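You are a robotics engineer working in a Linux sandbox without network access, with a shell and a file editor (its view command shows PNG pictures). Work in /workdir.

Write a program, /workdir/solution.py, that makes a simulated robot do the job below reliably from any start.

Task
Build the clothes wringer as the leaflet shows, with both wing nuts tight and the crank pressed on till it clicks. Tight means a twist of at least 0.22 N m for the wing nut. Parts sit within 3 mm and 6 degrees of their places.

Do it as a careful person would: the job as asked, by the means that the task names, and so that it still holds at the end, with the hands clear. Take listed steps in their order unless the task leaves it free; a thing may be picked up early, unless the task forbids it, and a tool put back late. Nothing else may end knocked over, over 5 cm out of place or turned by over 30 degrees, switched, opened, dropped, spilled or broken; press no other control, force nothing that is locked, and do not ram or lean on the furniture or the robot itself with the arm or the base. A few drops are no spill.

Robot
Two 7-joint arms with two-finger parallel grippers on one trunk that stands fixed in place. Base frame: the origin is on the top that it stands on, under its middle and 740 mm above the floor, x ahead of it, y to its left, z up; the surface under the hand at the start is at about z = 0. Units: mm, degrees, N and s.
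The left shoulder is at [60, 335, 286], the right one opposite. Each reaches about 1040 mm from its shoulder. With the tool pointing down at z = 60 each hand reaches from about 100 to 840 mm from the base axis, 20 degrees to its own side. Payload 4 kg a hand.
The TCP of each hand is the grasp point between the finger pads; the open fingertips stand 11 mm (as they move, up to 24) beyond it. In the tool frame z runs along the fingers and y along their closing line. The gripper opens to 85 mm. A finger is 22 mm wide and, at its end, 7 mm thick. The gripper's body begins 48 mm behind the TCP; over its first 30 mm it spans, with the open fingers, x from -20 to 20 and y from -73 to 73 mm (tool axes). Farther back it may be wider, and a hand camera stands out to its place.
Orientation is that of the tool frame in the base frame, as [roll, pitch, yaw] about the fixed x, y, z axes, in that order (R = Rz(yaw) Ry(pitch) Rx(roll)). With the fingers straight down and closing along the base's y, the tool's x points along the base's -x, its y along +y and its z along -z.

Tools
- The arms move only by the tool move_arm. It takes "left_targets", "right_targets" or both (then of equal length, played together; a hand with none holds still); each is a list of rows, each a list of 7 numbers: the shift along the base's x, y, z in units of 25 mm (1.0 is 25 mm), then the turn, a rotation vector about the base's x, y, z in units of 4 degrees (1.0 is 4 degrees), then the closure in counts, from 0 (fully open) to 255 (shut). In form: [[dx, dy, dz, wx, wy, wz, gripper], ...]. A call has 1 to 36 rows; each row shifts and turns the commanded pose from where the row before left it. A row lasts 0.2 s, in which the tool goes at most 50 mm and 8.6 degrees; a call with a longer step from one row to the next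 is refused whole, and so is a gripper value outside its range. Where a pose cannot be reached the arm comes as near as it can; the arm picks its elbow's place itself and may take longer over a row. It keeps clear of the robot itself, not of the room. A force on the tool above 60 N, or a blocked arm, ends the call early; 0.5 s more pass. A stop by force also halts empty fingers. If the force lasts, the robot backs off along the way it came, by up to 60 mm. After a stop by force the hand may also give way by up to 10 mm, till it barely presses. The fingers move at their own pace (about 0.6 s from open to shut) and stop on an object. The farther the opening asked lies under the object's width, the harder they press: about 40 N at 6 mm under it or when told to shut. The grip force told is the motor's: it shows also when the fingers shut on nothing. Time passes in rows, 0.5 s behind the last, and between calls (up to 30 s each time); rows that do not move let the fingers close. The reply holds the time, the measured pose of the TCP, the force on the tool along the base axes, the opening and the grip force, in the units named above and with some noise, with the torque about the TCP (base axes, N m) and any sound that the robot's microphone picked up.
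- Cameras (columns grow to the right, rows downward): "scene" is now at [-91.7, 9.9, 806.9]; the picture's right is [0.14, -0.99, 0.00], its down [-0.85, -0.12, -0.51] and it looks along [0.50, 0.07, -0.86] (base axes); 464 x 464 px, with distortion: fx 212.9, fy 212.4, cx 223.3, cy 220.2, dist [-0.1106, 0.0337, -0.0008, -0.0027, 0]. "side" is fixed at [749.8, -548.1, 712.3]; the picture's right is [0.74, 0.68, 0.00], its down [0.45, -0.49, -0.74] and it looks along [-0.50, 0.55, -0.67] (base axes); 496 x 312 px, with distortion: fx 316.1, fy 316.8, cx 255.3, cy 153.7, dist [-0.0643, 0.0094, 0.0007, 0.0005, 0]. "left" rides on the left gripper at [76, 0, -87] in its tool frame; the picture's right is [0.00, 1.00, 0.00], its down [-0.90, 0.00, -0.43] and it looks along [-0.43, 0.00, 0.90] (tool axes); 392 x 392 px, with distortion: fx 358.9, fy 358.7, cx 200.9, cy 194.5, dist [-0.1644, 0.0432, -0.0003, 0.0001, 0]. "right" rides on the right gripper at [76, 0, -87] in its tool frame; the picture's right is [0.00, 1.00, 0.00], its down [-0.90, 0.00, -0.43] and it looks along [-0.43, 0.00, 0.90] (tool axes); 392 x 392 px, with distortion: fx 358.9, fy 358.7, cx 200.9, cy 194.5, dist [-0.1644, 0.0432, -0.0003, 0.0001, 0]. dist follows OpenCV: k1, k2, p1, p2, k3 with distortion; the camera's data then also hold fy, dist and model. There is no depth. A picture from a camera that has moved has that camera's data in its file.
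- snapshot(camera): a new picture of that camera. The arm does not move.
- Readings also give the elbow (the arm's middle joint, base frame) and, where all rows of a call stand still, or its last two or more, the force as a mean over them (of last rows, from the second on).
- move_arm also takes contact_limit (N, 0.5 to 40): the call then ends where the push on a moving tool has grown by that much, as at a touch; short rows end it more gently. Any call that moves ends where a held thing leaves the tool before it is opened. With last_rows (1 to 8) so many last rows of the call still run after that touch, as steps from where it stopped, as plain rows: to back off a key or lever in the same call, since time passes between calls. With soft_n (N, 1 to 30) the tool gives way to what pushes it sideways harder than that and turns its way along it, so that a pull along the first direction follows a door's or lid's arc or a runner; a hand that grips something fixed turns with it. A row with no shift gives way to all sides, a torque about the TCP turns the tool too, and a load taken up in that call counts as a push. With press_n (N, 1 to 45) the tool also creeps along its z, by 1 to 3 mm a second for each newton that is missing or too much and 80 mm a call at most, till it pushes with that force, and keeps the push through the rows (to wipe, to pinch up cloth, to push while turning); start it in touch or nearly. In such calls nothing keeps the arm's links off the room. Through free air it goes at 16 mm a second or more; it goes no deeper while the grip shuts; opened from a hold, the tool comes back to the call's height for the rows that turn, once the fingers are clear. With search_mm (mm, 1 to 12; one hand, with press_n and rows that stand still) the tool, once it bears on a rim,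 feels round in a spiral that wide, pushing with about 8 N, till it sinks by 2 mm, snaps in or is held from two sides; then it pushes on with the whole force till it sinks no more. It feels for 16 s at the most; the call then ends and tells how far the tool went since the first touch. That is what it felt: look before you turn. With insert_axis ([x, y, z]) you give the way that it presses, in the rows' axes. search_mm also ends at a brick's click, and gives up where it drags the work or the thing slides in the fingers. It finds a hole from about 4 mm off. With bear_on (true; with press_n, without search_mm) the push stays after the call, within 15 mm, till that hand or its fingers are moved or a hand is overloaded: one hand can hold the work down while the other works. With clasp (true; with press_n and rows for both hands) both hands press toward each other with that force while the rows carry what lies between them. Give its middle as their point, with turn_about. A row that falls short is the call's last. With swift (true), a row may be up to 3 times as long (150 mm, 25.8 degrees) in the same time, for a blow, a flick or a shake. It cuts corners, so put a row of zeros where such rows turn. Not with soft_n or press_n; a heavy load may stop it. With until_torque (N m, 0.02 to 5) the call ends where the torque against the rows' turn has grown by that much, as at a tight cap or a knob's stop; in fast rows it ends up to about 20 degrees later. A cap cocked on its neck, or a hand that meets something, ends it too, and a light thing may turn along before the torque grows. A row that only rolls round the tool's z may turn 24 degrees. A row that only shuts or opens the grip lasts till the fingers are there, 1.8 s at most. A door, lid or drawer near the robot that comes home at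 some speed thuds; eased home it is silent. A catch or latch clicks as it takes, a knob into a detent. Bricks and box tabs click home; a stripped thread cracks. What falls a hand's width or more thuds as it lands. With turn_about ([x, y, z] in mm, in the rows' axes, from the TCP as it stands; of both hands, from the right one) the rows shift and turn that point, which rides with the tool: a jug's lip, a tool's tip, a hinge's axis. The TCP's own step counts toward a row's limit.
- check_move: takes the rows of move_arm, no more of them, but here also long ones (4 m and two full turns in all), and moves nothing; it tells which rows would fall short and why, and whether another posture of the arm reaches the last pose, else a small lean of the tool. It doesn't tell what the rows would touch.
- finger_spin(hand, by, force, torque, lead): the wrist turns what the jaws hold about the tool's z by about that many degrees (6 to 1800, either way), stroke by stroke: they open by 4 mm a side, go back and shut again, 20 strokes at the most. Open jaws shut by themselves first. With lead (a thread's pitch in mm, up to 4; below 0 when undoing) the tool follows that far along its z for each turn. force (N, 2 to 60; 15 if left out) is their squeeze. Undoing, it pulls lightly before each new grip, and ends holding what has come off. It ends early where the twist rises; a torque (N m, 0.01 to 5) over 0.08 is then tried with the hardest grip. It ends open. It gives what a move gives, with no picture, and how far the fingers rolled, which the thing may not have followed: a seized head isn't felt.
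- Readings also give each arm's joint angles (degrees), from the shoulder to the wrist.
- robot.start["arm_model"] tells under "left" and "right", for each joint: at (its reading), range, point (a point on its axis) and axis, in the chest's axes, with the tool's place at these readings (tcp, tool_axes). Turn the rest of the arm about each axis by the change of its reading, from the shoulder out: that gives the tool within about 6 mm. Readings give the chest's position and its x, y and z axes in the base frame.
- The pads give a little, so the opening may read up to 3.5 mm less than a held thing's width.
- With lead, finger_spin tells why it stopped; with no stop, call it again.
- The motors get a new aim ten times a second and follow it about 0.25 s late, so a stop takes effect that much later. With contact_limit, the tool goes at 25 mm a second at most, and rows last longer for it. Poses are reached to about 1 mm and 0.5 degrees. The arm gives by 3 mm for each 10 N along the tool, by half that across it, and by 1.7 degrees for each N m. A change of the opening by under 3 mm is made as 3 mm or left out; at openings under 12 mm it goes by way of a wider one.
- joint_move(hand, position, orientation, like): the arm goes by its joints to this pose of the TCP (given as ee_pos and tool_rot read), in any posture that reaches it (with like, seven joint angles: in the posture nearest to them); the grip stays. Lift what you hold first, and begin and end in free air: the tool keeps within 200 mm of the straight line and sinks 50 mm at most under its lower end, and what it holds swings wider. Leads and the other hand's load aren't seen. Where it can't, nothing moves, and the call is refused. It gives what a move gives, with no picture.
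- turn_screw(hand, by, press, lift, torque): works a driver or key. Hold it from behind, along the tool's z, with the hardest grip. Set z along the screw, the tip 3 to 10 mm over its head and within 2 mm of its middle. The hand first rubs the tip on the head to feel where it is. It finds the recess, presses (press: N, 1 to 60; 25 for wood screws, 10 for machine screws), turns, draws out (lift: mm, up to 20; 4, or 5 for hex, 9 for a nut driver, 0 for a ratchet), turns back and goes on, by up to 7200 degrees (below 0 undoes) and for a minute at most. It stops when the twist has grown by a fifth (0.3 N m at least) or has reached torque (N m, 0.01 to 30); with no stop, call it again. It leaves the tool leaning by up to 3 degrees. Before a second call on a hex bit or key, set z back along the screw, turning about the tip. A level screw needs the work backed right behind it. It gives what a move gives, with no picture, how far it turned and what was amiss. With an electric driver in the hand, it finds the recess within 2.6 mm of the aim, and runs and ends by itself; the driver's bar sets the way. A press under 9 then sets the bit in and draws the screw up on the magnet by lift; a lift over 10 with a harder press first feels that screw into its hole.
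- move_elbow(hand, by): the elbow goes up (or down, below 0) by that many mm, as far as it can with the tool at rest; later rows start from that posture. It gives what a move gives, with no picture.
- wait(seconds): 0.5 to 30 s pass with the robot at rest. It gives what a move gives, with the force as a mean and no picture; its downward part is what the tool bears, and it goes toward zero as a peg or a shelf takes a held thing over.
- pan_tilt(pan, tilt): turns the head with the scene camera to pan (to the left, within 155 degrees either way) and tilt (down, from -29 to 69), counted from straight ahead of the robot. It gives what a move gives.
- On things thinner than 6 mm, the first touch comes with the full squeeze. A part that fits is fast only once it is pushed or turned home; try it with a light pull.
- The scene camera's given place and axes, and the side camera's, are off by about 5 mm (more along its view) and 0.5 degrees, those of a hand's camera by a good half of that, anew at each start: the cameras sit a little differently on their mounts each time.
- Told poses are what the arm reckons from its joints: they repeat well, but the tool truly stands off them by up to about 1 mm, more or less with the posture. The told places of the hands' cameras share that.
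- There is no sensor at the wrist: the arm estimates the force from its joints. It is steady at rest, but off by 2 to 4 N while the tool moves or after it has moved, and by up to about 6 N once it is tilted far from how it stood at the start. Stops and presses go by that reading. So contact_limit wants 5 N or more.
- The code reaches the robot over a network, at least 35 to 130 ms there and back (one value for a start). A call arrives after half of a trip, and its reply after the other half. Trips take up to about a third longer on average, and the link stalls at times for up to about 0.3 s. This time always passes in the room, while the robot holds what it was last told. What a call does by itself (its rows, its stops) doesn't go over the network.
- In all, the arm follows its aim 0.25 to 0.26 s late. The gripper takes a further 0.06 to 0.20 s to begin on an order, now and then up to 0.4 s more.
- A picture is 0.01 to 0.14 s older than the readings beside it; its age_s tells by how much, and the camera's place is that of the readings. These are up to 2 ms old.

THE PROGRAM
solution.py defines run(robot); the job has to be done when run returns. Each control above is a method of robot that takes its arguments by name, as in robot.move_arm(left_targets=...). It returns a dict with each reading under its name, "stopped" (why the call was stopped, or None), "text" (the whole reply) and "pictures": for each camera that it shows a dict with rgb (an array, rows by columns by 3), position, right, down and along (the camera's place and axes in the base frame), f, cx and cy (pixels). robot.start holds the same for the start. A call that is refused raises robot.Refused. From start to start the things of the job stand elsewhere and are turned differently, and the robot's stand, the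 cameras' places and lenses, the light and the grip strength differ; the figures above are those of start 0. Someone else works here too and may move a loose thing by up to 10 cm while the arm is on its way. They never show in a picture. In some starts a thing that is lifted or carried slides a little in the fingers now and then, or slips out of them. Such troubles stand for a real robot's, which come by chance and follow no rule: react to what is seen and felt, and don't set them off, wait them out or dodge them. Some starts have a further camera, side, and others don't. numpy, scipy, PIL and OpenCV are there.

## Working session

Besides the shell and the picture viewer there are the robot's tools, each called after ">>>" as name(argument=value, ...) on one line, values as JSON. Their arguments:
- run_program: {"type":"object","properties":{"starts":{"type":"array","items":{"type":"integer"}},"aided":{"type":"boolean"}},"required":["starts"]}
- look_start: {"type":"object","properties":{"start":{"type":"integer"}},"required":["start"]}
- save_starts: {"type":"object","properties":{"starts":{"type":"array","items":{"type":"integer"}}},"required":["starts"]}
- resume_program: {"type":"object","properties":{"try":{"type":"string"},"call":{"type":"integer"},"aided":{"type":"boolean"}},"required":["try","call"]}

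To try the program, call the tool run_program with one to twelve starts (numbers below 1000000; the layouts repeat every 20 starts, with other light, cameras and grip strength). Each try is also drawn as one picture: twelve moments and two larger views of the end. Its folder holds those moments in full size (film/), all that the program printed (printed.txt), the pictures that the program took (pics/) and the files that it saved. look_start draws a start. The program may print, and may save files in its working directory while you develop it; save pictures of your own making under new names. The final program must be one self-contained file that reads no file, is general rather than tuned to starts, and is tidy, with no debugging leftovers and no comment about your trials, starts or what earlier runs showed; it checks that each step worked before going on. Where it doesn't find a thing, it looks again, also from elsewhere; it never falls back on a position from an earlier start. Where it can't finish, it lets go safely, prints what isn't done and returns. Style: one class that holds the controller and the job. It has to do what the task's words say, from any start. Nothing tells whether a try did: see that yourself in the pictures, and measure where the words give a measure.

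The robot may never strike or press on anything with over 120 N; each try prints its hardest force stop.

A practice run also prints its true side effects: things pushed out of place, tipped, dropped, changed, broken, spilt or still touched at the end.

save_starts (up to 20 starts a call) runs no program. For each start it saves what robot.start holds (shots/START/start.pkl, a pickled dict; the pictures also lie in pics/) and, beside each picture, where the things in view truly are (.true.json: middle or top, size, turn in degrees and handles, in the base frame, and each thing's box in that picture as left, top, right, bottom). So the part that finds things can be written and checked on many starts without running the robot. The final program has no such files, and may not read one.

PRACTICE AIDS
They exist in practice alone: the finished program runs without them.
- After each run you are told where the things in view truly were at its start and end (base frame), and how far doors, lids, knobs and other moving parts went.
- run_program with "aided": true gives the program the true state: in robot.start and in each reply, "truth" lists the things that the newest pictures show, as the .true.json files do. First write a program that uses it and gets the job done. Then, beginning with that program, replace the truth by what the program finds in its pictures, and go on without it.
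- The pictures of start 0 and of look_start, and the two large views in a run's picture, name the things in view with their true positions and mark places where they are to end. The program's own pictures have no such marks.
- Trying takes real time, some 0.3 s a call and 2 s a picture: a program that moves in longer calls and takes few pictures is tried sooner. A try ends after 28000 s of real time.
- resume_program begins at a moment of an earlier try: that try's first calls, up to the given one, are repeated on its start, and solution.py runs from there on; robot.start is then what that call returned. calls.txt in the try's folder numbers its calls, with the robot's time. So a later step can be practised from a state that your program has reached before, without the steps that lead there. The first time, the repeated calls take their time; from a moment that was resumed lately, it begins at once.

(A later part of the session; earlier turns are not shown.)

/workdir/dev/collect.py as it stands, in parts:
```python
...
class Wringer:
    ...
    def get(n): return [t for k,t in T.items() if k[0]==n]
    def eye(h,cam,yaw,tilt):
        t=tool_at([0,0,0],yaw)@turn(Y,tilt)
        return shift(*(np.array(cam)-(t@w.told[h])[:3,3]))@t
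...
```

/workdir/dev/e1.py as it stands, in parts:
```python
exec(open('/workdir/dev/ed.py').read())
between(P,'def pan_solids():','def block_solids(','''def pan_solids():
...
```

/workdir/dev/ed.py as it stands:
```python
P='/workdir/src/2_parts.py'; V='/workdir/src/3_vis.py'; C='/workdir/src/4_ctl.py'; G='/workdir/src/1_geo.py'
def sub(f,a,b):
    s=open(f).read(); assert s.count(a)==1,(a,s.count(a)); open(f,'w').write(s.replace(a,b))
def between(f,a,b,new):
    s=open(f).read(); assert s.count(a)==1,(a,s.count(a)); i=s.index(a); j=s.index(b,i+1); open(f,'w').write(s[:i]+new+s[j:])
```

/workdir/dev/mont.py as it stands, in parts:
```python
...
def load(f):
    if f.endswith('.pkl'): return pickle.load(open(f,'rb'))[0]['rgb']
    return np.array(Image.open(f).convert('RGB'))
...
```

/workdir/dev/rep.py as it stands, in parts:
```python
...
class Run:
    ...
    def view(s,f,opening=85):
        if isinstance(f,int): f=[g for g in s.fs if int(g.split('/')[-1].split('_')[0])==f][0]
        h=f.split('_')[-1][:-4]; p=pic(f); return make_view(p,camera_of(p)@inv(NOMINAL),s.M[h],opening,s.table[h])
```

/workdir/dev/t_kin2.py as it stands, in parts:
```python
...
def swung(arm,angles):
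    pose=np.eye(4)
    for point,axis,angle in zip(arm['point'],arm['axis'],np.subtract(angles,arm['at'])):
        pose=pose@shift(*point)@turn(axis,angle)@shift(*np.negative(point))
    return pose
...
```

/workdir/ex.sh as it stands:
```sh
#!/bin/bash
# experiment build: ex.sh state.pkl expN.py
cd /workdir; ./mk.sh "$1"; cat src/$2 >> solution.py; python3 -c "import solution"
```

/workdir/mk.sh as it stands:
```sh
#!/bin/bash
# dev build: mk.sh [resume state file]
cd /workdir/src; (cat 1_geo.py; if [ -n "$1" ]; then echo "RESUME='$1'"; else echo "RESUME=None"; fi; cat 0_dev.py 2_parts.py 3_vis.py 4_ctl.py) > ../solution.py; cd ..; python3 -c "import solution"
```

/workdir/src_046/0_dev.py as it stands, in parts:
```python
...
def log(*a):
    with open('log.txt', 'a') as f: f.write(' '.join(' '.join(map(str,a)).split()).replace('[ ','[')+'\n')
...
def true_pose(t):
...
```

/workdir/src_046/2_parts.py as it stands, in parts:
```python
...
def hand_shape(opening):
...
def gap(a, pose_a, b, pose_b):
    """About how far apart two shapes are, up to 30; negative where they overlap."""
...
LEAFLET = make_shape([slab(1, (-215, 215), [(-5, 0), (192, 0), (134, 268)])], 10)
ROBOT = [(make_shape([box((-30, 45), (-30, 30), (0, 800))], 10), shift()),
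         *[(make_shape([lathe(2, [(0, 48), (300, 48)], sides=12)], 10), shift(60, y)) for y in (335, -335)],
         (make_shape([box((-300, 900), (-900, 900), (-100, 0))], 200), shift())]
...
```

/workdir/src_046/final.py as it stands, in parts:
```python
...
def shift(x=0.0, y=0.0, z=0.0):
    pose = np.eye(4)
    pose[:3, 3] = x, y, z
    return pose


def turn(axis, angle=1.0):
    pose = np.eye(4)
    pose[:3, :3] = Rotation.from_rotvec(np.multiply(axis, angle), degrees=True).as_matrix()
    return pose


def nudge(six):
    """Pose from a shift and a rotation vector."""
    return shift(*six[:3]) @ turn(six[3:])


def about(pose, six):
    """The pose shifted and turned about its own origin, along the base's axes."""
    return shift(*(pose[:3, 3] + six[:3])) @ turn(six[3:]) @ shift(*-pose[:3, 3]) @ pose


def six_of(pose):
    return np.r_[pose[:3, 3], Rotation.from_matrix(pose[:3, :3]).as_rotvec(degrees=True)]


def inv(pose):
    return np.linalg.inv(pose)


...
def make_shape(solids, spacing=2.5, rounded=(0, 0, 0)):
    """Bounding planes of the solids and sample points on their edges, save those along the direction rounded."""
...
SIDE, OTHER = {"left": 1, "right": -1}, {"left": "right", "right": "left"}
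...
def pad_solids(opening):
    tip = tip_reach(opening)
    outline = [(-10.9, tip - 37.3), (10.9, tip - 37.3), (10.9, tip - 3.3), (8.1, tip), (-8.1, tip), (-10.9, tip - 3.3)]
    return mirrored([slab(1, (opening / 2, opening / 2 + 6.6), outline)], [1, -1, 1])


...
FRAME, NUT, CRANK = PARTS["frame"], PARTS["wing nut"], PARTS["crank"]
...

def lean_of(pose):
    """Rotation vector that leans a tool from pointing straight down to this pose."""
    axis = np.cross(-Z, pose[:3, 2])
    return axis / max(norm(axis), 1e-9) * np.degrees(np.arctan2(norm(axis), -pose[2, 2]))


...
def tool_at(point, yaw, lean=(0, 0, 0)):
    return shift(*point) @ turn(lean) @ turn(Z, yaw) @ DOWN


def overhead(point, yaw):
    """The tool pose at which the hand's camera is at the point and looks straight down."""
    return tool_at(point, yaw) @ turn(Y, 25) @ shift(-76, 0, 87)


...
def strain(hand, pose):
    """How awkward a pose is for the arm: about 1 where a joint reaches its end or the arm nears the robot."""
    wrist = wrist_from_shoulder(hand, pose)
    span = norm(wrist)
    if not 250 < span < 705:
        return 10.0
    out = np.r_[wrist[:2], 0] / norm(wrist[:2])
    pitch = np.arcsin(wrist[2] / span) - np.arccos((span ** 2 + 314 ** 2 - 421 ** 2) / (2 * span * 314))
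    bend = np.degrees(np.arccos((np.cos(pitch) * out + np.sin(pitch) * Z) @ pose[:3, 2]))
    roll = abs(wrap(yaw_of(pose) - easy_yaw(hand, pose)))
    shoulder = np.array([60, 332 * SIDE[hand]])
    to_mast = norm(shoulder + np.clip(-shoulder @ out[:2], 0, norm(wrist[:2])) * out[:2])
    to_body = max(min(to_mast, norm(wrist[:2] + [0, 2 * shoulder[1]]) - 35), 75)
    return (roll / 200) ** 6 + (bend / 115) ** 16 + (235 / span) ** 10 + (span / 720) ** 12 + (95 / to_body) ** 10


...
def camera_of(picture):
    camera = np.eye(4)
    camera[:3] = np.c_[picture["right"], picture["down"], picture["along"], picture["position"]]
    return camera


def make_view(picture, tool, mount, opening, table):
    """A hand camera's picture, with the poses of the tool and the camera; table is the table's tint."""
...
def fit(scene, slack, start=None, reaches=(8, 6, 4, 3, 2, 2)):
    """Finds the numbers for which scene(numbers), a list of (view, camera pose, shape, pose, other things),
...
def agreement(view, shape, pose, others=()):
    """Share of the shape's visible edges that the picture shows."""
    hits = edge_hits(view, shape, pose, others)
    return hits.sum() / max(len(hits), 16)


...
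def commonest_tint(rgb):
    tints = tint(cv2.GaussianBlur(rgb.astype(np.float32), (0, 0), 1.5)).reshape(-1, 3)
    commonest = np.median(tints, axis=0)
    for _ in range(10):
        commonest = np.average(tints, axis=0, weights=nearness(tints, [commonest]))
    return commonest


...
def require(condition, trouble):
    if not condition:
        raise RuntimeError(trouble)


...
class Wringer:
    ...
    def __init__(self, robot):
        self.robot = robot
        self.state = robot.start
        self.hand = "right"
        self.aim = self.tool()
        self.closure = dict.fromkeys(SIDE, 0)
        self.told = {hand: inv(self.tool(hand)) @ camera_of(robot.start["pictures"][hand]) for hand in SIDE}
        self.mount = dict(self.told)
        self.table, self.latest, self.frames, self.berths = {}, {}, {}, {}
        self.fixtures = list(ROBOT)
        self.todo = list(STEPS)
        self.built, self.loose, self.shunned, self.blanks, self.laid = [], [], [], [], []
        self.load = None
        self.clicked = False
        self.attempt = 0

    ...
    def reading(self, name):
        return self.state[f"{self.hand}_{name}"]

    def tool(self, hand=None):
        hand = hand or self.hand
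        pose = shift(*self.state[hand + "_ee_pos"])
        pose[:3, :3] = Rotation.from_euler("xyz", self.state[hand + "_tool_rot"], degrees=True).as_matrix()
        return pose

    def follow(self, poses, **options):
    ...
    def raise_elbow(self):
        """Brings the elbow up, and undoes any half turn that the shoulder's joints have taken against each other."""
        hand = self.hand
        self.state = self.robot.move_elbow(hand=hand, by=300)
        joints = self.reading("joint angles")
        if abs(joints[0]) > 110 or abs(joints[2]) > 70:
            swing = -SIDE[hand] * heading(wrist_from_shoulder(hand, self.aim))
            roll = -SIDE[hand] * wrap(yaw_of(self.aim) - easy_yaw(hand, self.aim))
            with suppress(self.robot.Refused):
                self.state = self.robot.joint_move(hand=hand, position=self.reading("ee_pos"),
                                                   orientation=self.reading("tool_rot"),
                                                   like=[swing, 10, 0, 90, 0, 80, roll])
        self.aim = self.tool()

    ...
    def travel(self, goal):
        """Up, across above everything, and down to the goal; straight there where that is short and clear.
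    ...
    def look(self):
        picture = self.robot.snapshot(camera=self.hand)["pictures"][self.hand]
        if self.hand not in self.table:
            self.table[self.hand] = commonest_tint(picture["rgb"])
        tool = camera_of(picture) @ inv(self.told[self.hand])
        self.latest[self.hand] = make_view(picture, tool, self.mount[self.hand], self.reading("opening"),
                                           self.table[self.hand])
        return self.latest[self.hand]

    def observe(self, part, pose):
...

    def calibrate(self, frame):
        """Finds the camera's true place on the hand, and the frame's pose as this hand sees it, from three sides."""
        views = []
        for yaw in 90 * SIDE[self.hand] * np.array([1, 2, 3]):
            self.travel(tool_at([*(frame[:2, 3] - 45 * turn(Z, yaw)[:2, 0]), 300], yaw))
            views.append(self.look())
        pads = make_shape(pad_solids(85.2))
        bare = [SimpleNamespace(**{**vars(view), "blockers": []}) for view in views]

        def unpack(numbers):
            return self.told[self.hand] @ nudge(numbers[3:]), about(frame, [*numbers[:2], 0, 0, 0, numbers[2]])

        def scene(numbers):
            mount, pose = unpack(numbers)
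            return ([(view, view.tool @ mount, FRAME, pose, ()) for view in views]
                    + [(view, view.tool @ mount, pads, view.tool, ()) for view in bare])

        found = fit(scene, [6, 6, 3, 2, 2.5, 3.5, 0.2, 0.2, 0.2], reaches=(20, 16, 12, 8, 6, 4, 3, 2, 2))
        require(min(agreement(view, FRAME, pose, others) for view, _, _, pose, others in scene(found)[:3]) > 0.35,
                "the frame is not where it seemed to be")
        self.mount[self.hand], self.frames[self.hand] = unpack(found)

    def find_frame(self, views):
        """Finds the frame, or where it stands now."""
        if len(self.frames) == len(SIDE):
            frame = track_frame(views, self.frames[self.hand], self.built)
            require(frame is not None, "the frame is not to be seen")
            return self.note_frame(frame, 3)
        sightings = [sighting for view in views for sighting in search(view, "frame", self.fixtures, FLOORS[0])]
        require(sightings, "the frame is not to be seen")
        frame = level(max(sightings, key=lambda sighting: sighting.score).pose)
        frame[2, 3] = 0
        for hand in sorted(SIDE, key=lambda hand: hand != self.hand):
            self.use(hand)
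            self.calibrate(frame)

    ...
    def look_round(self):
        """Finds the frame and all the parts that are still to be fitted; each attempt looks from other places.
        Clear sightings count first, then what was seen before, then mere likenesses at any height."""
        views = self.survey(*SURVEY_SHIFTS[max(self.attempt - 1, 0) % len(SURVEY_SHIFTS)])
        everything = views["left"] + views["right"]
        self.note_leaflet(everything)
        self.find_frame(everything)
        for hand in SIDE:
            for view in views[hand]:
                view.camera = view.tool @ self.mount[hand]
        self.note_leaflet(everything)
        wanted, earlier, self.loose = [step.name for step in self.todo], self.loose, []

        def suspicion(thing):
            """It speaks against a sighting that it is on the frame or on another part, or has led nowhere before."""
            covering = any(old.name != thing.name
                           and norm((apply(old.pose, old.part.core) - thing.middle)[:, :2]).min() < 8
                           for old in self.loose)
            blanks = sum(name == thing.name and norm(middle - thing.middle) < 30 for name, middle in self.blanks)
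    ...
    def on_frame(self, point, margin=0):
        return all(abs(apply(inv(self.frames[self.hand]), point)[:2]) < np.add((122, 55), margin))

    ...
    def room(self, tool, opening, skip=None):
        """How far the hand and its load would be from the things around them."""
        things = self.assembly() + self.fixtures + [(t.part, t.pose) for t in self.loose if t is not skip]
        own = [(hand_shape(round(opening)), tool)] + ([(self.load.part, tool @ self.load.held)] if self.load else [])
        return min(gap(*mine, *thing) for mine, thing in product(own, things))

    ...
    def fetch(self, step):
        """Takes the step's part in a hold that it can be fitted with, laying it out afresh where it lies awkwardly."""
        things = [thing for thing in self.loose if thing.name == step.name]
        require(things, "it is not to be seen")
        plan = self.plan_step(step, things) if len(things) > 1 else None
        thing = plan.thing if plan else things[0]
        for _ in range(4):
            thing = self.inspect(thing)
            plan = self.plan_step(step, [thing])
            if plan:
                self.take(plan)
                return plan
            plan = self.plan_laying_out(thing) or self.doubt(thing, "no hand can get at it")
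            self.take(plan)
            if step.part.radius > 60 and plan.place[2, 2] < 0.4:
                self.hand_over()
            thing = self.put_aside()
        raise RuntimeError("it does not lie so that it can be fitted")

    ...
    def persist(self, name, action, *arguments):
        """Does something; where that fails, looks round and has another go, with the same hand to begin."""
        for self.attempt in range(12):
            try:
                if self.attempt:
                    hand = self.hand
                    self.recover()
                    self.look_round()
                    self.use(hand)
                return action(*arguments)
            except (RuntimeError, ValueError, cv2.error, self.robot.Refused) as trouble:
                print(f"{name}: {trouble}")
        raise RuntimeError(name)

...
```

```bash
cd /workdir; cat > /tmp/e.py <<'E'
exec(open('/workdir/dev/ed.py').read())
sub(P,'''def lean_of(pose):''','''def swung(arm, angles):
    """How the joints have moved the tool since the readings of the arm's model, in the chest's axes."""
    pose = np.eye(4)
    for point, axis, angle in zip(np.array(arm["point"]), arm["axis"], angles - np.array(arm["at"])):
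        pose = pose @ shift(*point) @ turn(axis, angle) @ shift(*-point)
    return pose


def lean_of(pose):''')
sub(P,'''    bend = np.degrees(np.arccos((np.cos(pitch) * out + np.sin(pitch) * Z) @ pose[:3, 2]))''',
'''    bend = np.degrees(np.arccos(np.clip((np.cos(pitch) * out + np.sin(pitch) * Z) @ pose[:3, 2], -1, 1)))''')
sub(C,'''        self.hand = "right"
        self.aim = self.tool()
        self.closure = dict.fromkeys(SIDE, 0)
        self.told = {hand: inv(self.tool(hand)) @ camera_of(robot.start["pictures"][hand]) for hand in SIDE}
''','''        self.hand = "right"
        self.arms, self.offsets = robot.start["arm_model"], dict.fromkeys(SIDE, np.zeros(7))
        self.aim = self.tool()
        self.closure = dict.fromkeys(SIDE, 0)
        self.told = {hand: inv(self.tool(hand)) @ camera_of(robot.start["pictures"][hand]) for hand in SIDE}
''')
sub(C,'''    def tool(self, hand=None):
        hand = hand or self.hand
        pose = shift(*self.state[hand + "_ee_pos"])
        pose[:3, :3] = Rotation.from_euler("xyz", self.state[hand + "_tool_rot"], degrees=True).as_matrix()
        return pose
''','''    def true_pose(self, hand, told, angles, offsets):
        """Where the tool is, given its told pose and by how much the joints stand off their readings."""
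        chest, arm = shift(*self.state["chest position"]), self.arms[hand]
        return chest @ swung(arm, angles + offsets) @ inv(chest @ swung(arm, angles)) @ told

    def tool(self, hand=None):
        hand = hand or self.hand
        told = shift(*self.state[hand + "_ee_pos"])
        told[:3, :3] = Rotation.from_euler("xyz", self.state[hand + "_tool_rot"], degrees=True).as_matrix()
        return self.true_pose(hand, told, self.state[hand + "_joint angles"], self.offsets[hand])
''')
sub(C,'''        picture = self.robot.snapshot(camera=self.hand)["pictures"][self.hand]
        if self.hand not in self.table:
            self.table[self.hand] = commonest_tint(picture["rgb"])
        tool = camera_of(picture) @ inv(self.told[self.hand])
        self.latest[self.hand] = make_view(picture, tool, self.mount[self.hand], self.reading("opening"),
                                           self.table[self.hand])
        return self.latest[self.hand]
''','''        hand = self.hand
        picture = self.robot.snapshot(camera=hand)["pictures"][hand]
        if hand not in self.table:
            self.table[hand] = commonest_tint(picture["rgb"])
        posture = hand, camera_of(picture) @ inv(self.told[hand]), self.reading("joint angles")
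        self.latest[hand] = make_view(picture, self.true_pose(*posture, self.offsets[hand]), self.mount[hand],
                                      self.reading("opening"), self.table[hand])
        self.latest[hand].posture = posture
        return self.latest[hand]
''')
between(C,'''    def calibrate(self, frame):''','''    def find_frame(self, views):''','''    def calibrate(self, frame):
        """Finds the camera's true place on the hand, the offsets of the arm's joints, and the frame's pose as this
        hand sees it, from pictures with the tool aslant and upright."""
        hand, quarter, views = self.hand, 90 * SIDE[self.hand], []
        aslant = [shift(*frame[:2, 3], 60) @ turn(axis, 24) @ overhead(340 * Z, quarter) for axis in (X, Y, -X, -Y)]
        upright = [tool_at([*(frame[:2, 3] - 45 * turn(Z, yaw)[:2, 0]), 300], yaw) for yaw in quarter * np.arange(1, 4)]
        for tool in [tool for tool in aslant if strain(hand, tool) < 0.9 and self.room(tool, 85) > 28] + upright:
            self.travel(tool)
            views.append(self.look())
        pads = make_shape(pad_solids(85.2))
        bare = [SimpleNamespace(**{**vars(view), "blockers": []}) for view in views[-3:]]

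        def unpack(numbers):
            return (self.told[hand] @ nudge(numbers[3:9]), np.r_[0, numbers[9:], 0],
                    about(frame, [*numbers[:2], 0, 0, 0, numbers[2]]))

        def scene(numbers):
            mount, offsets, pose = unpack(numbers)
            return ([(view, self.true_pose(*view.posture, offsets) @ mount, FRAME, pose, ()) for view in views]
                    + [(view, view.tool @ mount, pads, view.tool, ()) for view in bare])

        found = fit(scene, [6, 6, 3, 2, 2.5, 3.5, *[0.2] * 8], reaches=(20, 16, 12, 8, 6, 4, 3, 2, 2))
        log('calibrate', found, [round(agreement(v, s, p, o), 2) for v, _, s, p, o in scene(found)], six_of(unpack(found)[2]))  #DEV
        require(min(agreement(view, FRAME, unpack(found)[2]) for view in views) > 0.35,
                "the frame is not where it seemed to be")
        self.mount[hand], self.offsets[hand], self.frames[hand] = unpack(found)
        self.aim = self.tool()

''')
sub(C,'''                view.camera = view.tool @ self.mount[hand]
''','''                view.camera = self.true_pose(*view.posture, self.offsets[hand]) @ self.mount[hand]
''')
sub(C,'''        """Takes the step's part in a hold that it can be fitted with, laying it out afresh where it lies awkwardly."""
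        things = [thing for thing in self.loose if thing.name == step.name]
        require(things, "it is not to be seen")
''','''        """Takes the step's part in a hold that it can be fitted with, laying it out afresh where it lies awkwardly.
        Of two, one that is already on the frame goes first."""
        things = [thing for thing in self.loose if thing.name == step.name]
        things = [thing for thing in things if self.on_frame(thing.middle)] or things
        require(things, "it is not to be seen")
''')
sub(C,"for self.attempt in range(12):","for self.attempt in range(15):")
E
python3 /tmp/e.py; ./mk.sh; cp src_046/final.py solution.py; cat tab.py | head -30; python3 tab.py | cut -c1-200 | head -24
```

```text
import json,glob,pickle
for s in range(20):
    th={}
    for f in sorted(glob.glob(f'shots/{s}/pics/*.true.json')):
        for t in json.load(open(f))['things']:
            th[(t['name'],tuple(t['centre']))]=t
    d=pickle.load(open(f'shots/{s}/start.pkl','rb'))
    print('==',s,list(d['pictures']),d['head pan, tilt'],d['left_ee_pos'],d['right_ee_pos'],d['chest position'],[ (c,p['rgb'].shape[:2],p['f']) for c,p in d['pictures'].items()])
    print('; '.join(f"{k[0].replace('wringer ','')} {[int(x) for x in k[1]]} y{int(t['yaw'])} t{t['tilt']}" for k,t in sorted(th.items())))
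== 0 ['scene', 'right', 'left', 'side'] [8.2, 59.5] [429.9, 162.9, 343.7] [361.1, -107.5, 360.1] [0.2, 0.1, 285.8] [('scene', (464, 464), 212.9), ('right', (392, 392), 358.9), ('left', (392, 392), 358
bearing block [187, -205, 15] y-90 t0; bearing block [249, -205, 15] y-90 t0; crank roller [280, 441, 24] y-90 t90; drip pan [280, 293, 15] y0 t0; leaf spring [280, -269, 13] y0 t0; pressure block [31
== 1 ['scene', 'right', 'left', 'side'] [9.5, 55.3] [456.0, 295.9, 325.0] [453.8, -73.3, 298.7] [-0.1, 0.1, 285.7] [('scene', (464, 464), 244.8), ('right', (392, 392), 358.9), ('left', (392, 392), 358
bearing block [187, -155, 15] y-90 t0; bearing block [249, -155, 15] y-90 t0; crank roller [280, 491, 24] y-90 t90; drip pan [280, 343, 15] y0 t0; leaf spring [280, -219, 13] y0 t0; pressure block [31
== 2 ['scene', 'right', 'left', 'side'] [3.1, 61.3] [434.0, 151.3, 308.5] [430.2, -162.2, 283.8] [0.0, -0.0, 285.7] [('scene', (464, 464), 250.3), ('right', (392, 392), 358.9), ('left', (392, 392), 35
bearing block [237, -205, 15] y-90 t0; bearing block [299, -205, 15] y-90 t0; crank roller [330, 441, 24] y-90 t90; crank tray [235, 58, 8] y-92 t0; drip pan [330, 293, 15] y0 t0; leaf spring [330, -2
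== 3 ['scene', 'right', 'left', 'side'] [3.2, 58.3] [407.9, 212.1, 354.9] [432.7, -156.5, 362.8] [-0.0, -0.1, 285.6] [('scene', (464, 464), 216.6), ('right', (392, 392), 358.9), ('left', (392, 392), 3
bearing block [187, -205, 15] y-90 t0; bearing block [249, -205, 15] y-90 t0; crank roller [280, 441, 24] y-90 t90; drip pan [280, 293, 15] y0 t0; leaf spring [280, -269, 13] y0 t0; pressure block [31
== 4 ['scene', 'right', 'left', 'side'] [-5.9, 61.5] [542.1, 29.1, 319.2] [484.0, -546.4, 310.6] [0.1, 0.1, 285.8] [('scene', (464, 464), 243.2), ('right', (392, 392), 358.9), ('left', (392, 392), 358
bearing block [187, -305, 15] y-90 t0; bearing block [249, -305, 15] y-90 t0; crank roller [280, 341, 24] y-90 t90; drip pan [280, 193, 15] y0 t0; leaf spring [280, -369, 13] y0 t0; pressure block [29
== 5 ['scene', 'right', 'left', 'side'] [10.7, 63.5] [444.1, 312.0, 316.5] [455.8, -61.2, 362.6] [-0.1, 0.0, 285.9] [('scene', (464, 464), 265.3), ('right', (392, 392), 358.9), ('left', (392, 392), 35
bearing block [187, -155, 15] y-90 t0; bearing block [249, -155, 15] y-90 t0; crank roller [280, 491, 24] y-90 t90; drip pan [280, 343, 15] y0 t0; leaf spring [280, -219, 13] y0 t0; pressure block [29
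== 6 ['scene', 'right', 'left', 'side'] [11.7, 67.1] [433.3, 154.2, 347.2] [497.6, -218.0, 303.5] [-0.1, 0.2, 285.8] [('scene', (464, 464), 211.2), ('right', (392, 392), 358.9), ('left', (392, 392), 3
bearing block [187, -205, 15] y-90 t0; bearing block [249, -205, 15] y-90 t0; crank roller [280, 441, 24] y-90 t90; drip pan [280, 293, 15] y0 t0; leaf spring [280, -269, 13] y0 t0; pressure block [31
== 7 ['scene', 'right', 'left', 'side'] [-5.7, 49.4] [436.5, 145.3, 350.7] [477.8, -258.5, 338.3] [-0.0, -0.1, 285.7] [('scene', (464, 464), 209.2), ('right', (392, 392), 358.9), ('left', (392, 392), 
bearing block [237, -255, 15] y-90 t0; bearing block [299, -255, 15] y-90 t0; crank roller [330, 391, 24] y-90 t90; drip pan [330, 243, 15] y0 t0; leaf spring [330, -319, 13] y0 t0; pressure block [35
== 8 ['scene', 'right', 'left', 'side'] [-3.1, 68.8] [455.0, 66.5, 380.3] [464.6, -374.3, 272.8] [0.1, 0.1, 285.8] [('scene', (464, 464), 221.7), ('right', (392, 392), 358.9), ('left', (392, 392), 358
bearing block [187, -255, 15] y-90 t0; bearing block [249, -255, 15] y-90 t0; crank roller [280, 391, 24] y-90 t90; drip pan [280, 243, 15] y0 t0; leaf spring [280, -319, 13] y0 t0; pressure block [31
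== 9 ['scene', 'right', 'left', 'side'] [-6.7, 62.3] [457.8, 37.7, 381.5] [478.2, -416.9, 331.9] [-0.1, -0.0, 285.8] [('scene', (464, 464), 225.8), ('right', (392, 392), 358.9), ('left', (392, 392), 3
bearing block [187, -305, 15] y-90 t0; bearing block [249, -305, 15] y-90 t0; crank roller [280, 341, 24] y-90 t90; drip pan [280, 193, 15] y0 t0; leaf spring [280, -369, 13] y0 t0; pressure block [32
== 10 ['scene', 'right', 'left', 'side'] [-9.7, 62.9] [459.7, -5.2, 381.3] [424.8, -339.0, 302.5] [-0.0, -0.1, 285.8] [('scene', (464, 464), 205.0), ('right', (392, 392), 358.9), ('left', (392, 392), 
bearing block [190, -311, 15] y-90 t0; bearing block [252, -311, 15] y-90 t0; crank roller [280, 341, 24] y-90 t90; drip pan [280, 193, 15] y0 t0; leaf spring [282, -376, 13] y0 t0; pressure block [31
== 11 ['scene', 'right', 'left', 'side'] [-8.6, 61.8] [459.3, 20.6, 363.9] [377.1, -391.1, 330.4] [-0.0, -0.2, 285.7] [('scene', (464, 464), 215.7), ('right', (392, 392), 358.9), ('left', (392, 392), 
bearing block [187, -305, 15] y-90 t0; bearing block [249, -305, 15] y-90 t0; crank roller [280, 341, 24] y-90 t90; drip pan [280, 193, 15] y0 t0; leaf spring [280, -369, 13] y0 t0; pressure block [31
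```

```bash
cd /workdir; cat > dev/t_calviews.py <<'E'
exec(open('/workdir/dev/lib.py').read())
np.set_printoptions(suppress=True,precision=1,linewidth=220)
for s in range(20):
    th={}
    for f in sorted(glob.glob(f'shots/{s}/pics/*.true.json')):
        for t in json.load(open(f))['things']: th[t['name']]=t
    F=th['wringer frame']; Lf=th.get('wringer leaflet')
    # leaflet stand: foot toward the robot
    fx=[(LEAFLET,shift(Lf['centre'][0]-93,Lf['centre'][1],0))] if Lf else []
    out=[]
    for h in SIDE:
        q=90*SIDE[h]
        for axis in (X,Y,-X,-Y):
            tool=shift(*F['centre'][:2],60)@turn(axis,24)@overhead(340*Z,q)
            room=min(gap(hand_shape(85),tool,*t) for t in ROBOT+fx); fr=gap(hand_shape(85),tool,FRAME,shift(*F['centre'][:2])@turn(Z,F['yaw']))
            out.append(f'{strain(h,tool):.2f}/{room:.0f}/{fr:.0f}')
    print(s,F['centre'][:2],Lf and Lf['centre'][:2],' '.join(out))
E
OMP_NUM_THREADS=1 python3 dev/t_calviews.py
```

```text
0 [385.0, 101.0] [535.0, -220.0] 0.03/30/30 0.11/30/30 0.03/30/30 0.20/30/30 0.01/30/30 0.27/30/30 0.39/30/30 0.01/30/30
1 [327.0, 132.0] [538.0, -166.0] 0.01/30/30 0.04/30/30 0.05/30/30 10.00/30/30 0.03/30/30 0.14/30/30 0.37/30/30 0.08/12/30
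2 [393.0, 77.0] [590.0, -223.0] 0.04/30/30 0.13/30/30 0.03/30/30 0.14/30/30 0.01/30/30 0.26/30/30 0.30/30/30 0.01/30/30
3 [343.0, 42.0] [535.0, -220.0] 0.04/30/30 0.06/30/30 0.04/30/30 0.16/30/30 0.04/30/30 0.09/30/30 0.12/30/30 0.04/30/30
4 [343.0, -82.0] [545.0, -289.0] 0.21/30/30 0.12/30/30 0.03/30/30 0.02/30/30 0.04/30/30 0.05/30/30 0.02/30/30 0.29/30/30
5 [349.0, 118.0] [545.0, -155.0] 0.01/30/30 0.06/30/30 0.04/30/30 0.39/30/30 0.02/30/30 0.18/30/30 0.36/30/30 0.02/30/30
6 [327.0, 52.0] [538.0, -219.0] 0.03/30/30 0.04/30/30 0.05/30/30 0.22/30/30 0.05/30/30 0.07/30/30 0.12/30/30 0.04/30/30
7 [371.0, 28.0] [585.0, -270.0] 0.06/30/30 0.10/30/30 0.03/30/30 0.10/30/30 0.02/30/30 0.13/30/30 0.13/30/30 0.04/30/30
8 [331.0, -4.0] [537.0, -287.0] 0.06/30/30 0.06/30/30 0.05/30/30 0.08/30/30 0.05/30/30 0.06/30/30 0.05/30/30 0.09/30/30
9 [319.0, -60.0] [541.0, -304.0] 0.12/30/30 0.07/30/30 0.06/30/30 0.04/30/30 0.06/30/30 0.04/30/30 0.02/30/30 0.26/30/30
10 [324.0, -6.0] [535.0, -320.0] 0.06/30/30 0.05/30/30 0.06/30/30 0.08/30/30 0.06/30/30 0.05/30/30 0.05/30/30 0.10/30/30
11 [336.0, -50.0] [538.0, -347.0] 0.12/30/30 0.08/30/30 0.04/30/30 0.03/30/30 0.05/30/30 0.05/30/30 0.03/30/30 0.20/30/30
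12 [424.0, 120.0] [589.0, -205.0] 0.04/30/30 0.23/30/30 0.03/30/30 0.12/30/30 0.01/30/30 0.58/30/30 0.72/30/30 0.01/30/30
13 [397.0, 105.0] [586.0, -172.0] 0.03/30/30 0.14/30/30 0.03/30/30 0.17/30/30 0.01/30/30 0.34/30/30 0.46/30/30 0.01/30/30
14 [396.0, 21.0] [592.0, -283.0] 0.09/30/30 0.16/30/30 0.02/30/30 0.06/30/30 0.02/30/30 0.20/30/30 0.15/30/30 0.03/30/30
15 [389.0, 1.0] [588.0, -284.0] 0.10/30/30 0.16/30/30 0.02/30/30 0.05/30/30 0.02/30/30 0.16/30/30 0.11/30/30 0.05/30/30
16 [361.0, -64.0] [585.0, -320.0] 0.19/30/30 0.14/30/30 0.02/30/30 0.02/30/30 0.03/30/30 0.08/30/30 0.03/30/30 0.19/30/30
17 [368.0, -40.0] [590.0, -307.0] 0.14/30/30 0.14/30/30 0.02/30/30 0.03/30/30 0.03/30/30 0.09/30/30 0.05/30/30 0.12/30/30
18 [378.0, 22.0] [585.0, -270.0] 0.07/30/30 0.12/30/30 0.02/30/30 0.08/30/30 0.02/30/30 0.14/30/30 0.12/30/30 0.04/30/30
19 [388.0, -16.0] [585.0, -270.0] 0.13/30/30 0.17/30/30 0.02/30/30 0.04/30/30 0.02/30/30 0.14/30/30 0.08/30/30 0.06/30/30
```

```bash
cd /workdir; cat > src/exp14.py <<'E'


_run = run
def run(robot):
    _run(robot)
    raise SystemError('practice build: not to be kept')
E
./ex.sh "" exp14.py
```

```text
(no output)
```

>>> run_program(starts=[510,601], aided=true)

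```text
start 510: the program crashed; ended at 1949 s after 945 calls; force stops 0; side effects: none; picture: runs/048_start510/film.png
truly, at the start (base frame, mm): wringer frame middle [324.0, -6.0, 101.0], turned -89.0 degrees; drip pan middle [280.0, 193.0, 15.0], turned 0.0 degrees; bearing block middle [190.0, -311.0, 15.0], turned -90.0 degrees; pressure block middle [314.0, -312.0, 18.0], turned -90.0 degrees; bearing block middle [252.0, -311.0, 15.0], turned -90.0 degrees; pressure block middle [390.0, -333.0, 18.0], turned 14.0 degrees; crank roller middle [280.0, 341.0, 24.0], turned -90.0 degrees; top roller middle [265.0, 271.0, 24.0], turned -90.0 degrees; leaf spring middle [282.0, -376.0, 13.0], turned 0.0 degrees; top bar middle [282.0, -458.0, 12.0], turned 0.0 degrees; wing nut middle [181.0, 47.0, 16.0], turned 1.0 degrees; wing nut middle [147.0, -32.0, 13.0], turned 178.0 degrees; wringer crank middle [185.0, -122.0, 17.0], turned 1.0 degrees; wringer leaflet middle [535.0, -320.0, 133.0], turned -90.0 degrees; wringer tray middle [282.0, -392.0, 7.0], turned -90.0 degrees
truly, at the end (base frame, mm): wringer frame middle [324.0, -6.0, 101.0], turned -89.0 degrees; drip pan middle [324.0, -5.0, 26.0], turned 90.0 degrees; bearing block middle [322.0, 88.0, 56.0], turned -89.0 degrees; pressure block middle [323.0, 88.0, 132.0], turned -89.0 degrees; bearing block middle [325.0, -101.0, 56.0], turned 91.0 degrees; pressure block middle [325.0, -102.0, 132.0], turned 91.0 degrees; crank roller middle [324.0, -25.0, 73.0], turned -180.0 degrees; top roller middle [324.0, -8.0, 112.0], turned 0.0 degrees; leaf spring middle [325.0, -6.0, 155.0], turned 91.0 degrees; top bar middle [324.0, -6.0, 174.0], turned 90.0 degrees; wing nut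 middle [343.0, -101.0, 193.0], turned -95.0 degrees; wing nut middle [305.0, 88.0, 193.0], turned 114.0 degrees; wringer crank middle [325.0, -170.0, 49.0], turned 1.0 degrees; wringer tray middle [282.0, -392.0, 7.0], turned -90.0 degrees; wringer leaflet middle [535.0, -320.0, 133.0], turned -90.0 degrees; roller tray middle [280.0, 267.0, 7.0], turned -90.0 degrees
The wringer is built.
Traceback (most recent call last):
  File "solution.py", line 1833, in run
    raise SystemError('practice build: not to be kept')
SystemError: practice build: not to be kept

start 601: the program crashed; ended at 1960 s after 914 calls; force stops 0; side effects: none; picture: runs/048_start601/film.png
truly, at the start (base frame, mm): wringer frame middle [327.0, 132.0, 101.0], turned 101.0 degrees; drip pan middle [280.0, 343.0, 15.0], turned 0.0 degrees; bearing block middle [187.0, -155.0, 15.0], turned -90.0 degrees; pressure block middle [311.0, -155.0, 18.0], turned -90.0 degrees; bearing block middle [249.0, -155.0, 15.0], turned -90.0 degrees; pressure block middle [373.0, -155.0, 18.0], turned -90.0 degrees; crank roller middle [280.0, 491.0, 24.0], turned -90.0 degrees; top roller middle [265.0, 421.0, 24.0], turned -90.0 degrees; leaf spring middle [280.0, -219.0, 13.0], turned 0.0 degrees; top bar middle [280.0, -301.0, 12.0], turned 0.0 degrees; wing nut middle [177.0, 210.0, 16.0], turned 0.0 degrees; wing nut middle [177.0, 138.0, 16.0], turned 0.0 degrees; wringer crank middle [178.0, 41.0, 17.0], turned 0.0 degrees; wringer leaflet middle [538.0, -166.0, 133.0], turned -91.0 degrees; wringer tray middle [280.0, -235.0, 7.0], turned -90.0 degrees; roller tray middle [280.0, 415.0, 7.0], turned -90.0 degrees
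truly, at the end (base frame, mm): wringer frame middle [327.0, 132.0, 101.0], turned 101.0 degrees; drip pan middle [327.0, 131.0, 26.0], turned 101.0 degrees; bearing block middle [308.0, 226.0, 56.0], turned -79.0 degrees; pressure block middle [346.0, 38.0, 132.0], turned -79.0 degrees; bearing block middle [345.0, 39.0, 56.0], turned -79.0 degrees; pressure block middle [308.0, 224.0, 132.0], turned 101.0 degrees; crank roller middle [331.0, 115.0, 73.0], turned -169.0 degrees; top roller middle [328.0, 133.0, 113.0], turned 11.0 degrees; leaf spring middle [327.0, 133.0, 155.0], turned -79.0 degrees; top bar middle [327.0, 133.0, 174.0], turned -79.0 degrees; wing nut middle [291.0, 222.0, 193.0], turned -45.0 degrees; wing nut middle [364.0, 42.0, 193.0], turned -74.0 degrees; wringer crank middle [358.0, -28.0, 49.0], turned 16.0 degrees; roller tray middle [280.0, 415.0, 7.0], turned -90.0 degrees
The wringer is built.
Traceback (most recent call last):
  File "solution.py", line 1833, in run
    raise SystemError('practice build: not to be kept')
SystemError: practice build: not to be kept
```

```bash
cd /workdir; cp src_046/final.py solution.py; for r in 048_start510 048_start601; do echo == $r; grep -E "^(calibrate|TROUBLE|POKE|SEATED|HANG|TWIST|FRAME|END)" runs/$r/log.txt | cut -c1-230; done
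```

```text
== 048_start510
calibrate [-0.67 -0.91 0.41 -2.68 0.51 1.87 -0.01 0.01 -0.34 -0.23 -0.19 0.43 0.12 -0.63] [np.float64(0.78), np.float64(0.75), np.float64(0.88), np.float64(0.78), np.float64(0.85), np.float64(0.77), np.float64(0.81), np.float64(0.
calibrate [-0.47 -1.12 0.54 -1.42 2.44 2.3 0.21 0.12 0.01 -0.05 0.02 -0.01 -0.16 0.13] [np.float64(0.85), np.float64(0.73), np.float64(0.86), np.float64(0.79), np.float64(0.84), np.float64(0.78), np.float64(0.84), np.float64(0.76)
POKE drip pan [0. 0.] -0.03
SEATED drip pan 3 True 1.5 [-1.29 -0.66 0.11 -1.45 -0.12 -0.28] [0.83 0.91] TRUE [324.0, -5.0, 26.0] y90.0 t0 d[0.77 1.74 -0.12]
POKE bearing block [0. 0.] 0.63
SEATED bearing block 3 True 0.4 [-0.12 -0.28 -0.2 1.34 -0.89 -0.29] [0.9 0.68] TRUE [325.0, -101.0, 56.0] y91.0 t0 d[0.27 1.3 0.01]
POKE bearing block [0. 0.] 68.49
POKE bearing block [0. 0.] 68.51
POKE bearing block [1. 0.] -0.44
SEATED bearing block 3 True 1.3 [-0.45 0.62 -1.1 -1.08 -1.22 -0.15] [0.91 0.67] TRUE [323.0, 89.0, 56.0] y-89.0 t0 d[0.42 0.88 1. ]
POKE crank roller [0. 0.] 1.22
SEATED crank roller 3 True 0.7 [0.42 0.49 -0.09 -3.43 0.15 0.1 ] [0.82 0.89] TRUE [324.0, -25.0, 73.0] y-179.0 t90 d[0.72 -0.16 0.5 ]
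POKE top roller [0. 0.] 0.4
SEATED top roller 3 True 1.5 [1.27 -0.77 -0.26 -0.95 -0. 0.07] [0.85 0.96] TRUE [323.0, -8.0, 112.0] y1.0 t90 d[1.13 0.63 -0.11]
POKE pressure block [0. 0.] 48.39
POKE pressure block [0. 0.] 48.19
POKE pressure block [1. 0.] 0.03
SEATED pressure block 3 True 0.5 [0.42 -0.29 0.16 -3.29 -0.62 0.63] [0.89 0.75] TRUE [325.0, -102.0, 132.0] y91.0 t2 d[1.37 1. 0.59]
POKE pressure block [0. 0.] 48.0
POKE pressure block [0. 0.] 47.83
POKE pressure block [1. 0.] 47.65
POKE pressure block [-1. 0.] 47.99
POKE pressure block [0. 1.] 47.94
POKE pressure block [0. -1.] 47.7
POKE pressure block [2. 0.] -0.2
SEATED pressure block 3 True 0.6 [0.54 0.16 0.17 -2.34 -0.32 0.59] [0.84 0.72] TRUE [323.0, 88.0, 132.0] y-89.0 t2 d[0.95 1.12 0.44]
POKE leaf spring [0. 0.] -0.7
SEATED leaf spring 3 True 1.1 [-0.99 0.24 -0.41 -2.43 0.14 -0.1 ] [0.86 0.92] TRUE [325.0, -5.0, 154.0] y91.0 t2 d[0.68 1.29 0.17]
POKE top bar [0. 0.] -0.16
SEATED top bar 3 True 0.9 [-0.82 -0.31 -0.01 0.56 -0.19 -0.34] [0.93 0.78] TRUE [324.0, -6.0, 174.0] y91.0 t0 d[1.59 0.73 0.17]
POKE wing nut [0. 0.] -0.56
SEATED wing nut 3 True 1.2 [0.16 -0.43 0.14 -0.68 -0.91 39.55] [0.87 0.78] TRUE [343.0, -101.0, 201.0] y-49.0 t0 d[0.92 0.21 -0.52]
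SEATED wing nut 1 True 0.5 [0.24 -0.43 -1.08 0.03 0. 39.25] [0.91 0.73] TRUE [343.0, -101.0, 201.0] y-49.0 t0 d[1.01 0.64 0.58]
TWIST 14 0.98 0.01
POKE wing nut [0. 0.] 11.72
POKE wing nut [0. 0.] -0.41
SEATED wing nut 3 True 0.9 [0.72 -0.52 -0.68 -0.5 -0.62 60.8 ] [0.9 0.74] TRUE [305.0, 88.0, 201.0] y151.0 t0 d[1.51 -0.16 0.12]
SEATED wing nut 1 True 0.6 [0.5 -0.39 -0.95 0.01 0.01 60.61] [0.91 0.61] TRUE [305.0, 88.0, 201.0] y151.0 t0 d[1.35 -0.06 0.45]
TWIST 14 0.48 -0.06
POKE crank [0. 0.] 17.44
POKE crank [0. 0.] 0.05
SEATED crank 3 True 3.3 [-3.1 0.88 0.79 44.88 0.03 0.03] [0.82 0.95] TRUE [344.0, -166.0, 56.0] y1.0 t90 d[0.72 -16.95 -8.19]
HANG -3.1446690869485963 44.8750525301349 -0.0
SEATED crank 3 True 1.1 [0.21 -0.85 0.68 0.8 -0.48 -0.63] [0.79 0.94] TRUE [325.0, -170.0, 49.0] y1.0 t90 d[0.92 -23.61 -24.08]
END 1948.5
== 048_start601
calibrate [-2.62 3.1 0.1 -1.29 -2.57 -0.05 0.03 -0.11 0. 0.06 -0.14 -0.01 0.15 -0.08] [np.float64(0.89), np.float64(0.79), np.float64(0.82), np.float64(0.84), np.float64(0.86), np.float64(0.89), np.float64(0.84), np.float64(0.86),
calibrate [-3.31 1.69 -0.06 1.11 -0. 5.84 0.17 -0.18 -0.08 -0.07 -0.02 0. 0. 0.02] [np.float64(0.88), np.float64(0.82), np.float64(0.82), np.float64(0.77), np.float64(0.83), np.float64(0.83), np.float64(0.82), np.float64(0.99), np
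POKE drip pan [0. 0.] 0.01
SEATED drip pan 3 True 1.7 [1.32 -1. -0.41 -0.58 -0.33 0.3 ] [0.88 0.9 ] TRUE [327.0, 131.0, 26.0] y101.0 t0 d[-0.6 1.2 0.15]
POKE bearing block [0. 0.] -0.77
SEATED bearing block 3 True 0.8 [0.81 -0.01 0.2 -1.88 -0.53 1.16] [0.92 0.77] TRUE [346.0, 38.0, 56.0] y-79.0 t0 d[-0.45 1.1 0.15]
POKE bearing block [0. 0.] 0.07
SEATED bearing block 3 True 2.2 [0.54 -0.58 -2.08 -1.47 -1.25 -0.36] [0.93 0.79] TRUE [308.0, 225.0, 56.0] y-80.0 t0 d[-1.1 0.11 1.9 ]
POKE crank roller [0. 0.] 1.14
SEATED crank roller 3 True 0.8 [-0.08 0.8 -0.15 -3.7 -0.04 0.11] [0.84 0.89] TRUE [332.0, 115.0, 73.0] y-169.0 t90 d[-1.13 1.39 0.46]
POKE top roller [0. 0.] -0.15
SEATED top roller 3 True 2.0 [-1.76 -0.78 -0.43 0.64 -0.49 0.23] [0.89 0.95] TRUE [326.0, 134.0, 112.0] y11.0 t90 d[-1.16 0.7 -0.08]
POKE pressure block [0. 0.] 48.65
POKE pressure block [0. 0.] 0.59
SEATED pressure block 3 True 0.4 [0.29 0.21 -0.11 -0.74 -0.84 -0.88] [0.87 0.78] TRUE [346.0, 38.0, 132.0] y-79.0 t2 d[0.02 0.49 0.53]
POKE pressure block [0. 0.] 0.59
SEATED pressure block 3 True 0.2 [0.12 0.2 0.01 -1.23 -0.47 0.79] [0.89 0.76] TRUE [309.0, 225.0, 132.0] y102.0 t2 d[-0.57 0.43 0.52]
POKE leaf spring [0. 0.] -0.29
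SEATED leaf spring 3 True 1.2 [-1.17 0.27 0.14 -2.54 -0.43 -0.19] [0.88 0.93] TRUE [328.0, 133.0, 154.0] y-79.0 t2 d[-0.67 1.81 -0.49]
POKE top bar [0. 0.] 0.22
SEATED top bar 3 True 1.3 [-1.33 0.04 -0.19 1.1 -0.36 0. ] [0.94 0.63] TRUE [327.0, 133.0, 174.0] y-79.0 t0 d[0.55 -0.43 0.27]
POKE wing nut [0. 0.] 10.84
POKE wing nut [0. 0.] -0.41
SEATED wing nut 3 True 1.1 [-0.09 -0.44 -0.02 0.54 0.23 39.99] [0.91 0.7 ] TRUE [364.0, 42.0, 201.0] y-39.0 t0 d[1.22 -0.81 -0.26]
SEATED wing nut 1 True 0.4 [-0.1 -0.11 -0.66 -0. -0.01 40.01] [0.93 0.65] TRUE [364.0, 42.0, 201.0] y-39.0 t0 d[1.13 -0.52 0.15]
TWIST 14 0.03 0.03
TWIST 17 0.74 0.05
POKE wing nut [0. 0.] 11.75
POKE wing nut [0. 0.] -0.71
SEATED wing nut 3 True 0.8 [-0.6 -0.18 -0.53 0.66 -0.21 60.35] [0.87 0.69] TRUE [291.0, 222.0, 201.0] y-18.0 t0 d[0.29 -0.7 -0.06]
SEATED wing nut 1 True 0.7 [-0.1 -0.25 -0.37 -0.01 -0.03 60.64] [0.9 0.57] TRUE [291.0, 222.0, 201.0] y-18.0 t0 d[0.35 -0.23 -0.13]
TWIST 14 0.61 -0.05
POKE crank [0. 0.] 16.45
POKE crank [0. 0.] 17.86
POKE crank [1. 0.] 1.45
SEATED crank 3 True 3.1 [-3.13 0.23 -0.07 55.73 -1.2 1.05] [0.83 0.93] TRUE [379.0, -21.0, 60.0] y11.0 t90 d[-0.96 -11.8 -4.99]
HANG -3.140686476033018 55.732595939966224 -0.0
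SEATED crank 3 True 1.2 [-0.74 -0.84 0.39 0.25 -0.67 -0.44] [0.79 0.93] TRUE [358.0, -28.0, 49.0] y16.0 t90 d[1.62 -26.4 -23.98]
END 1959.7
```

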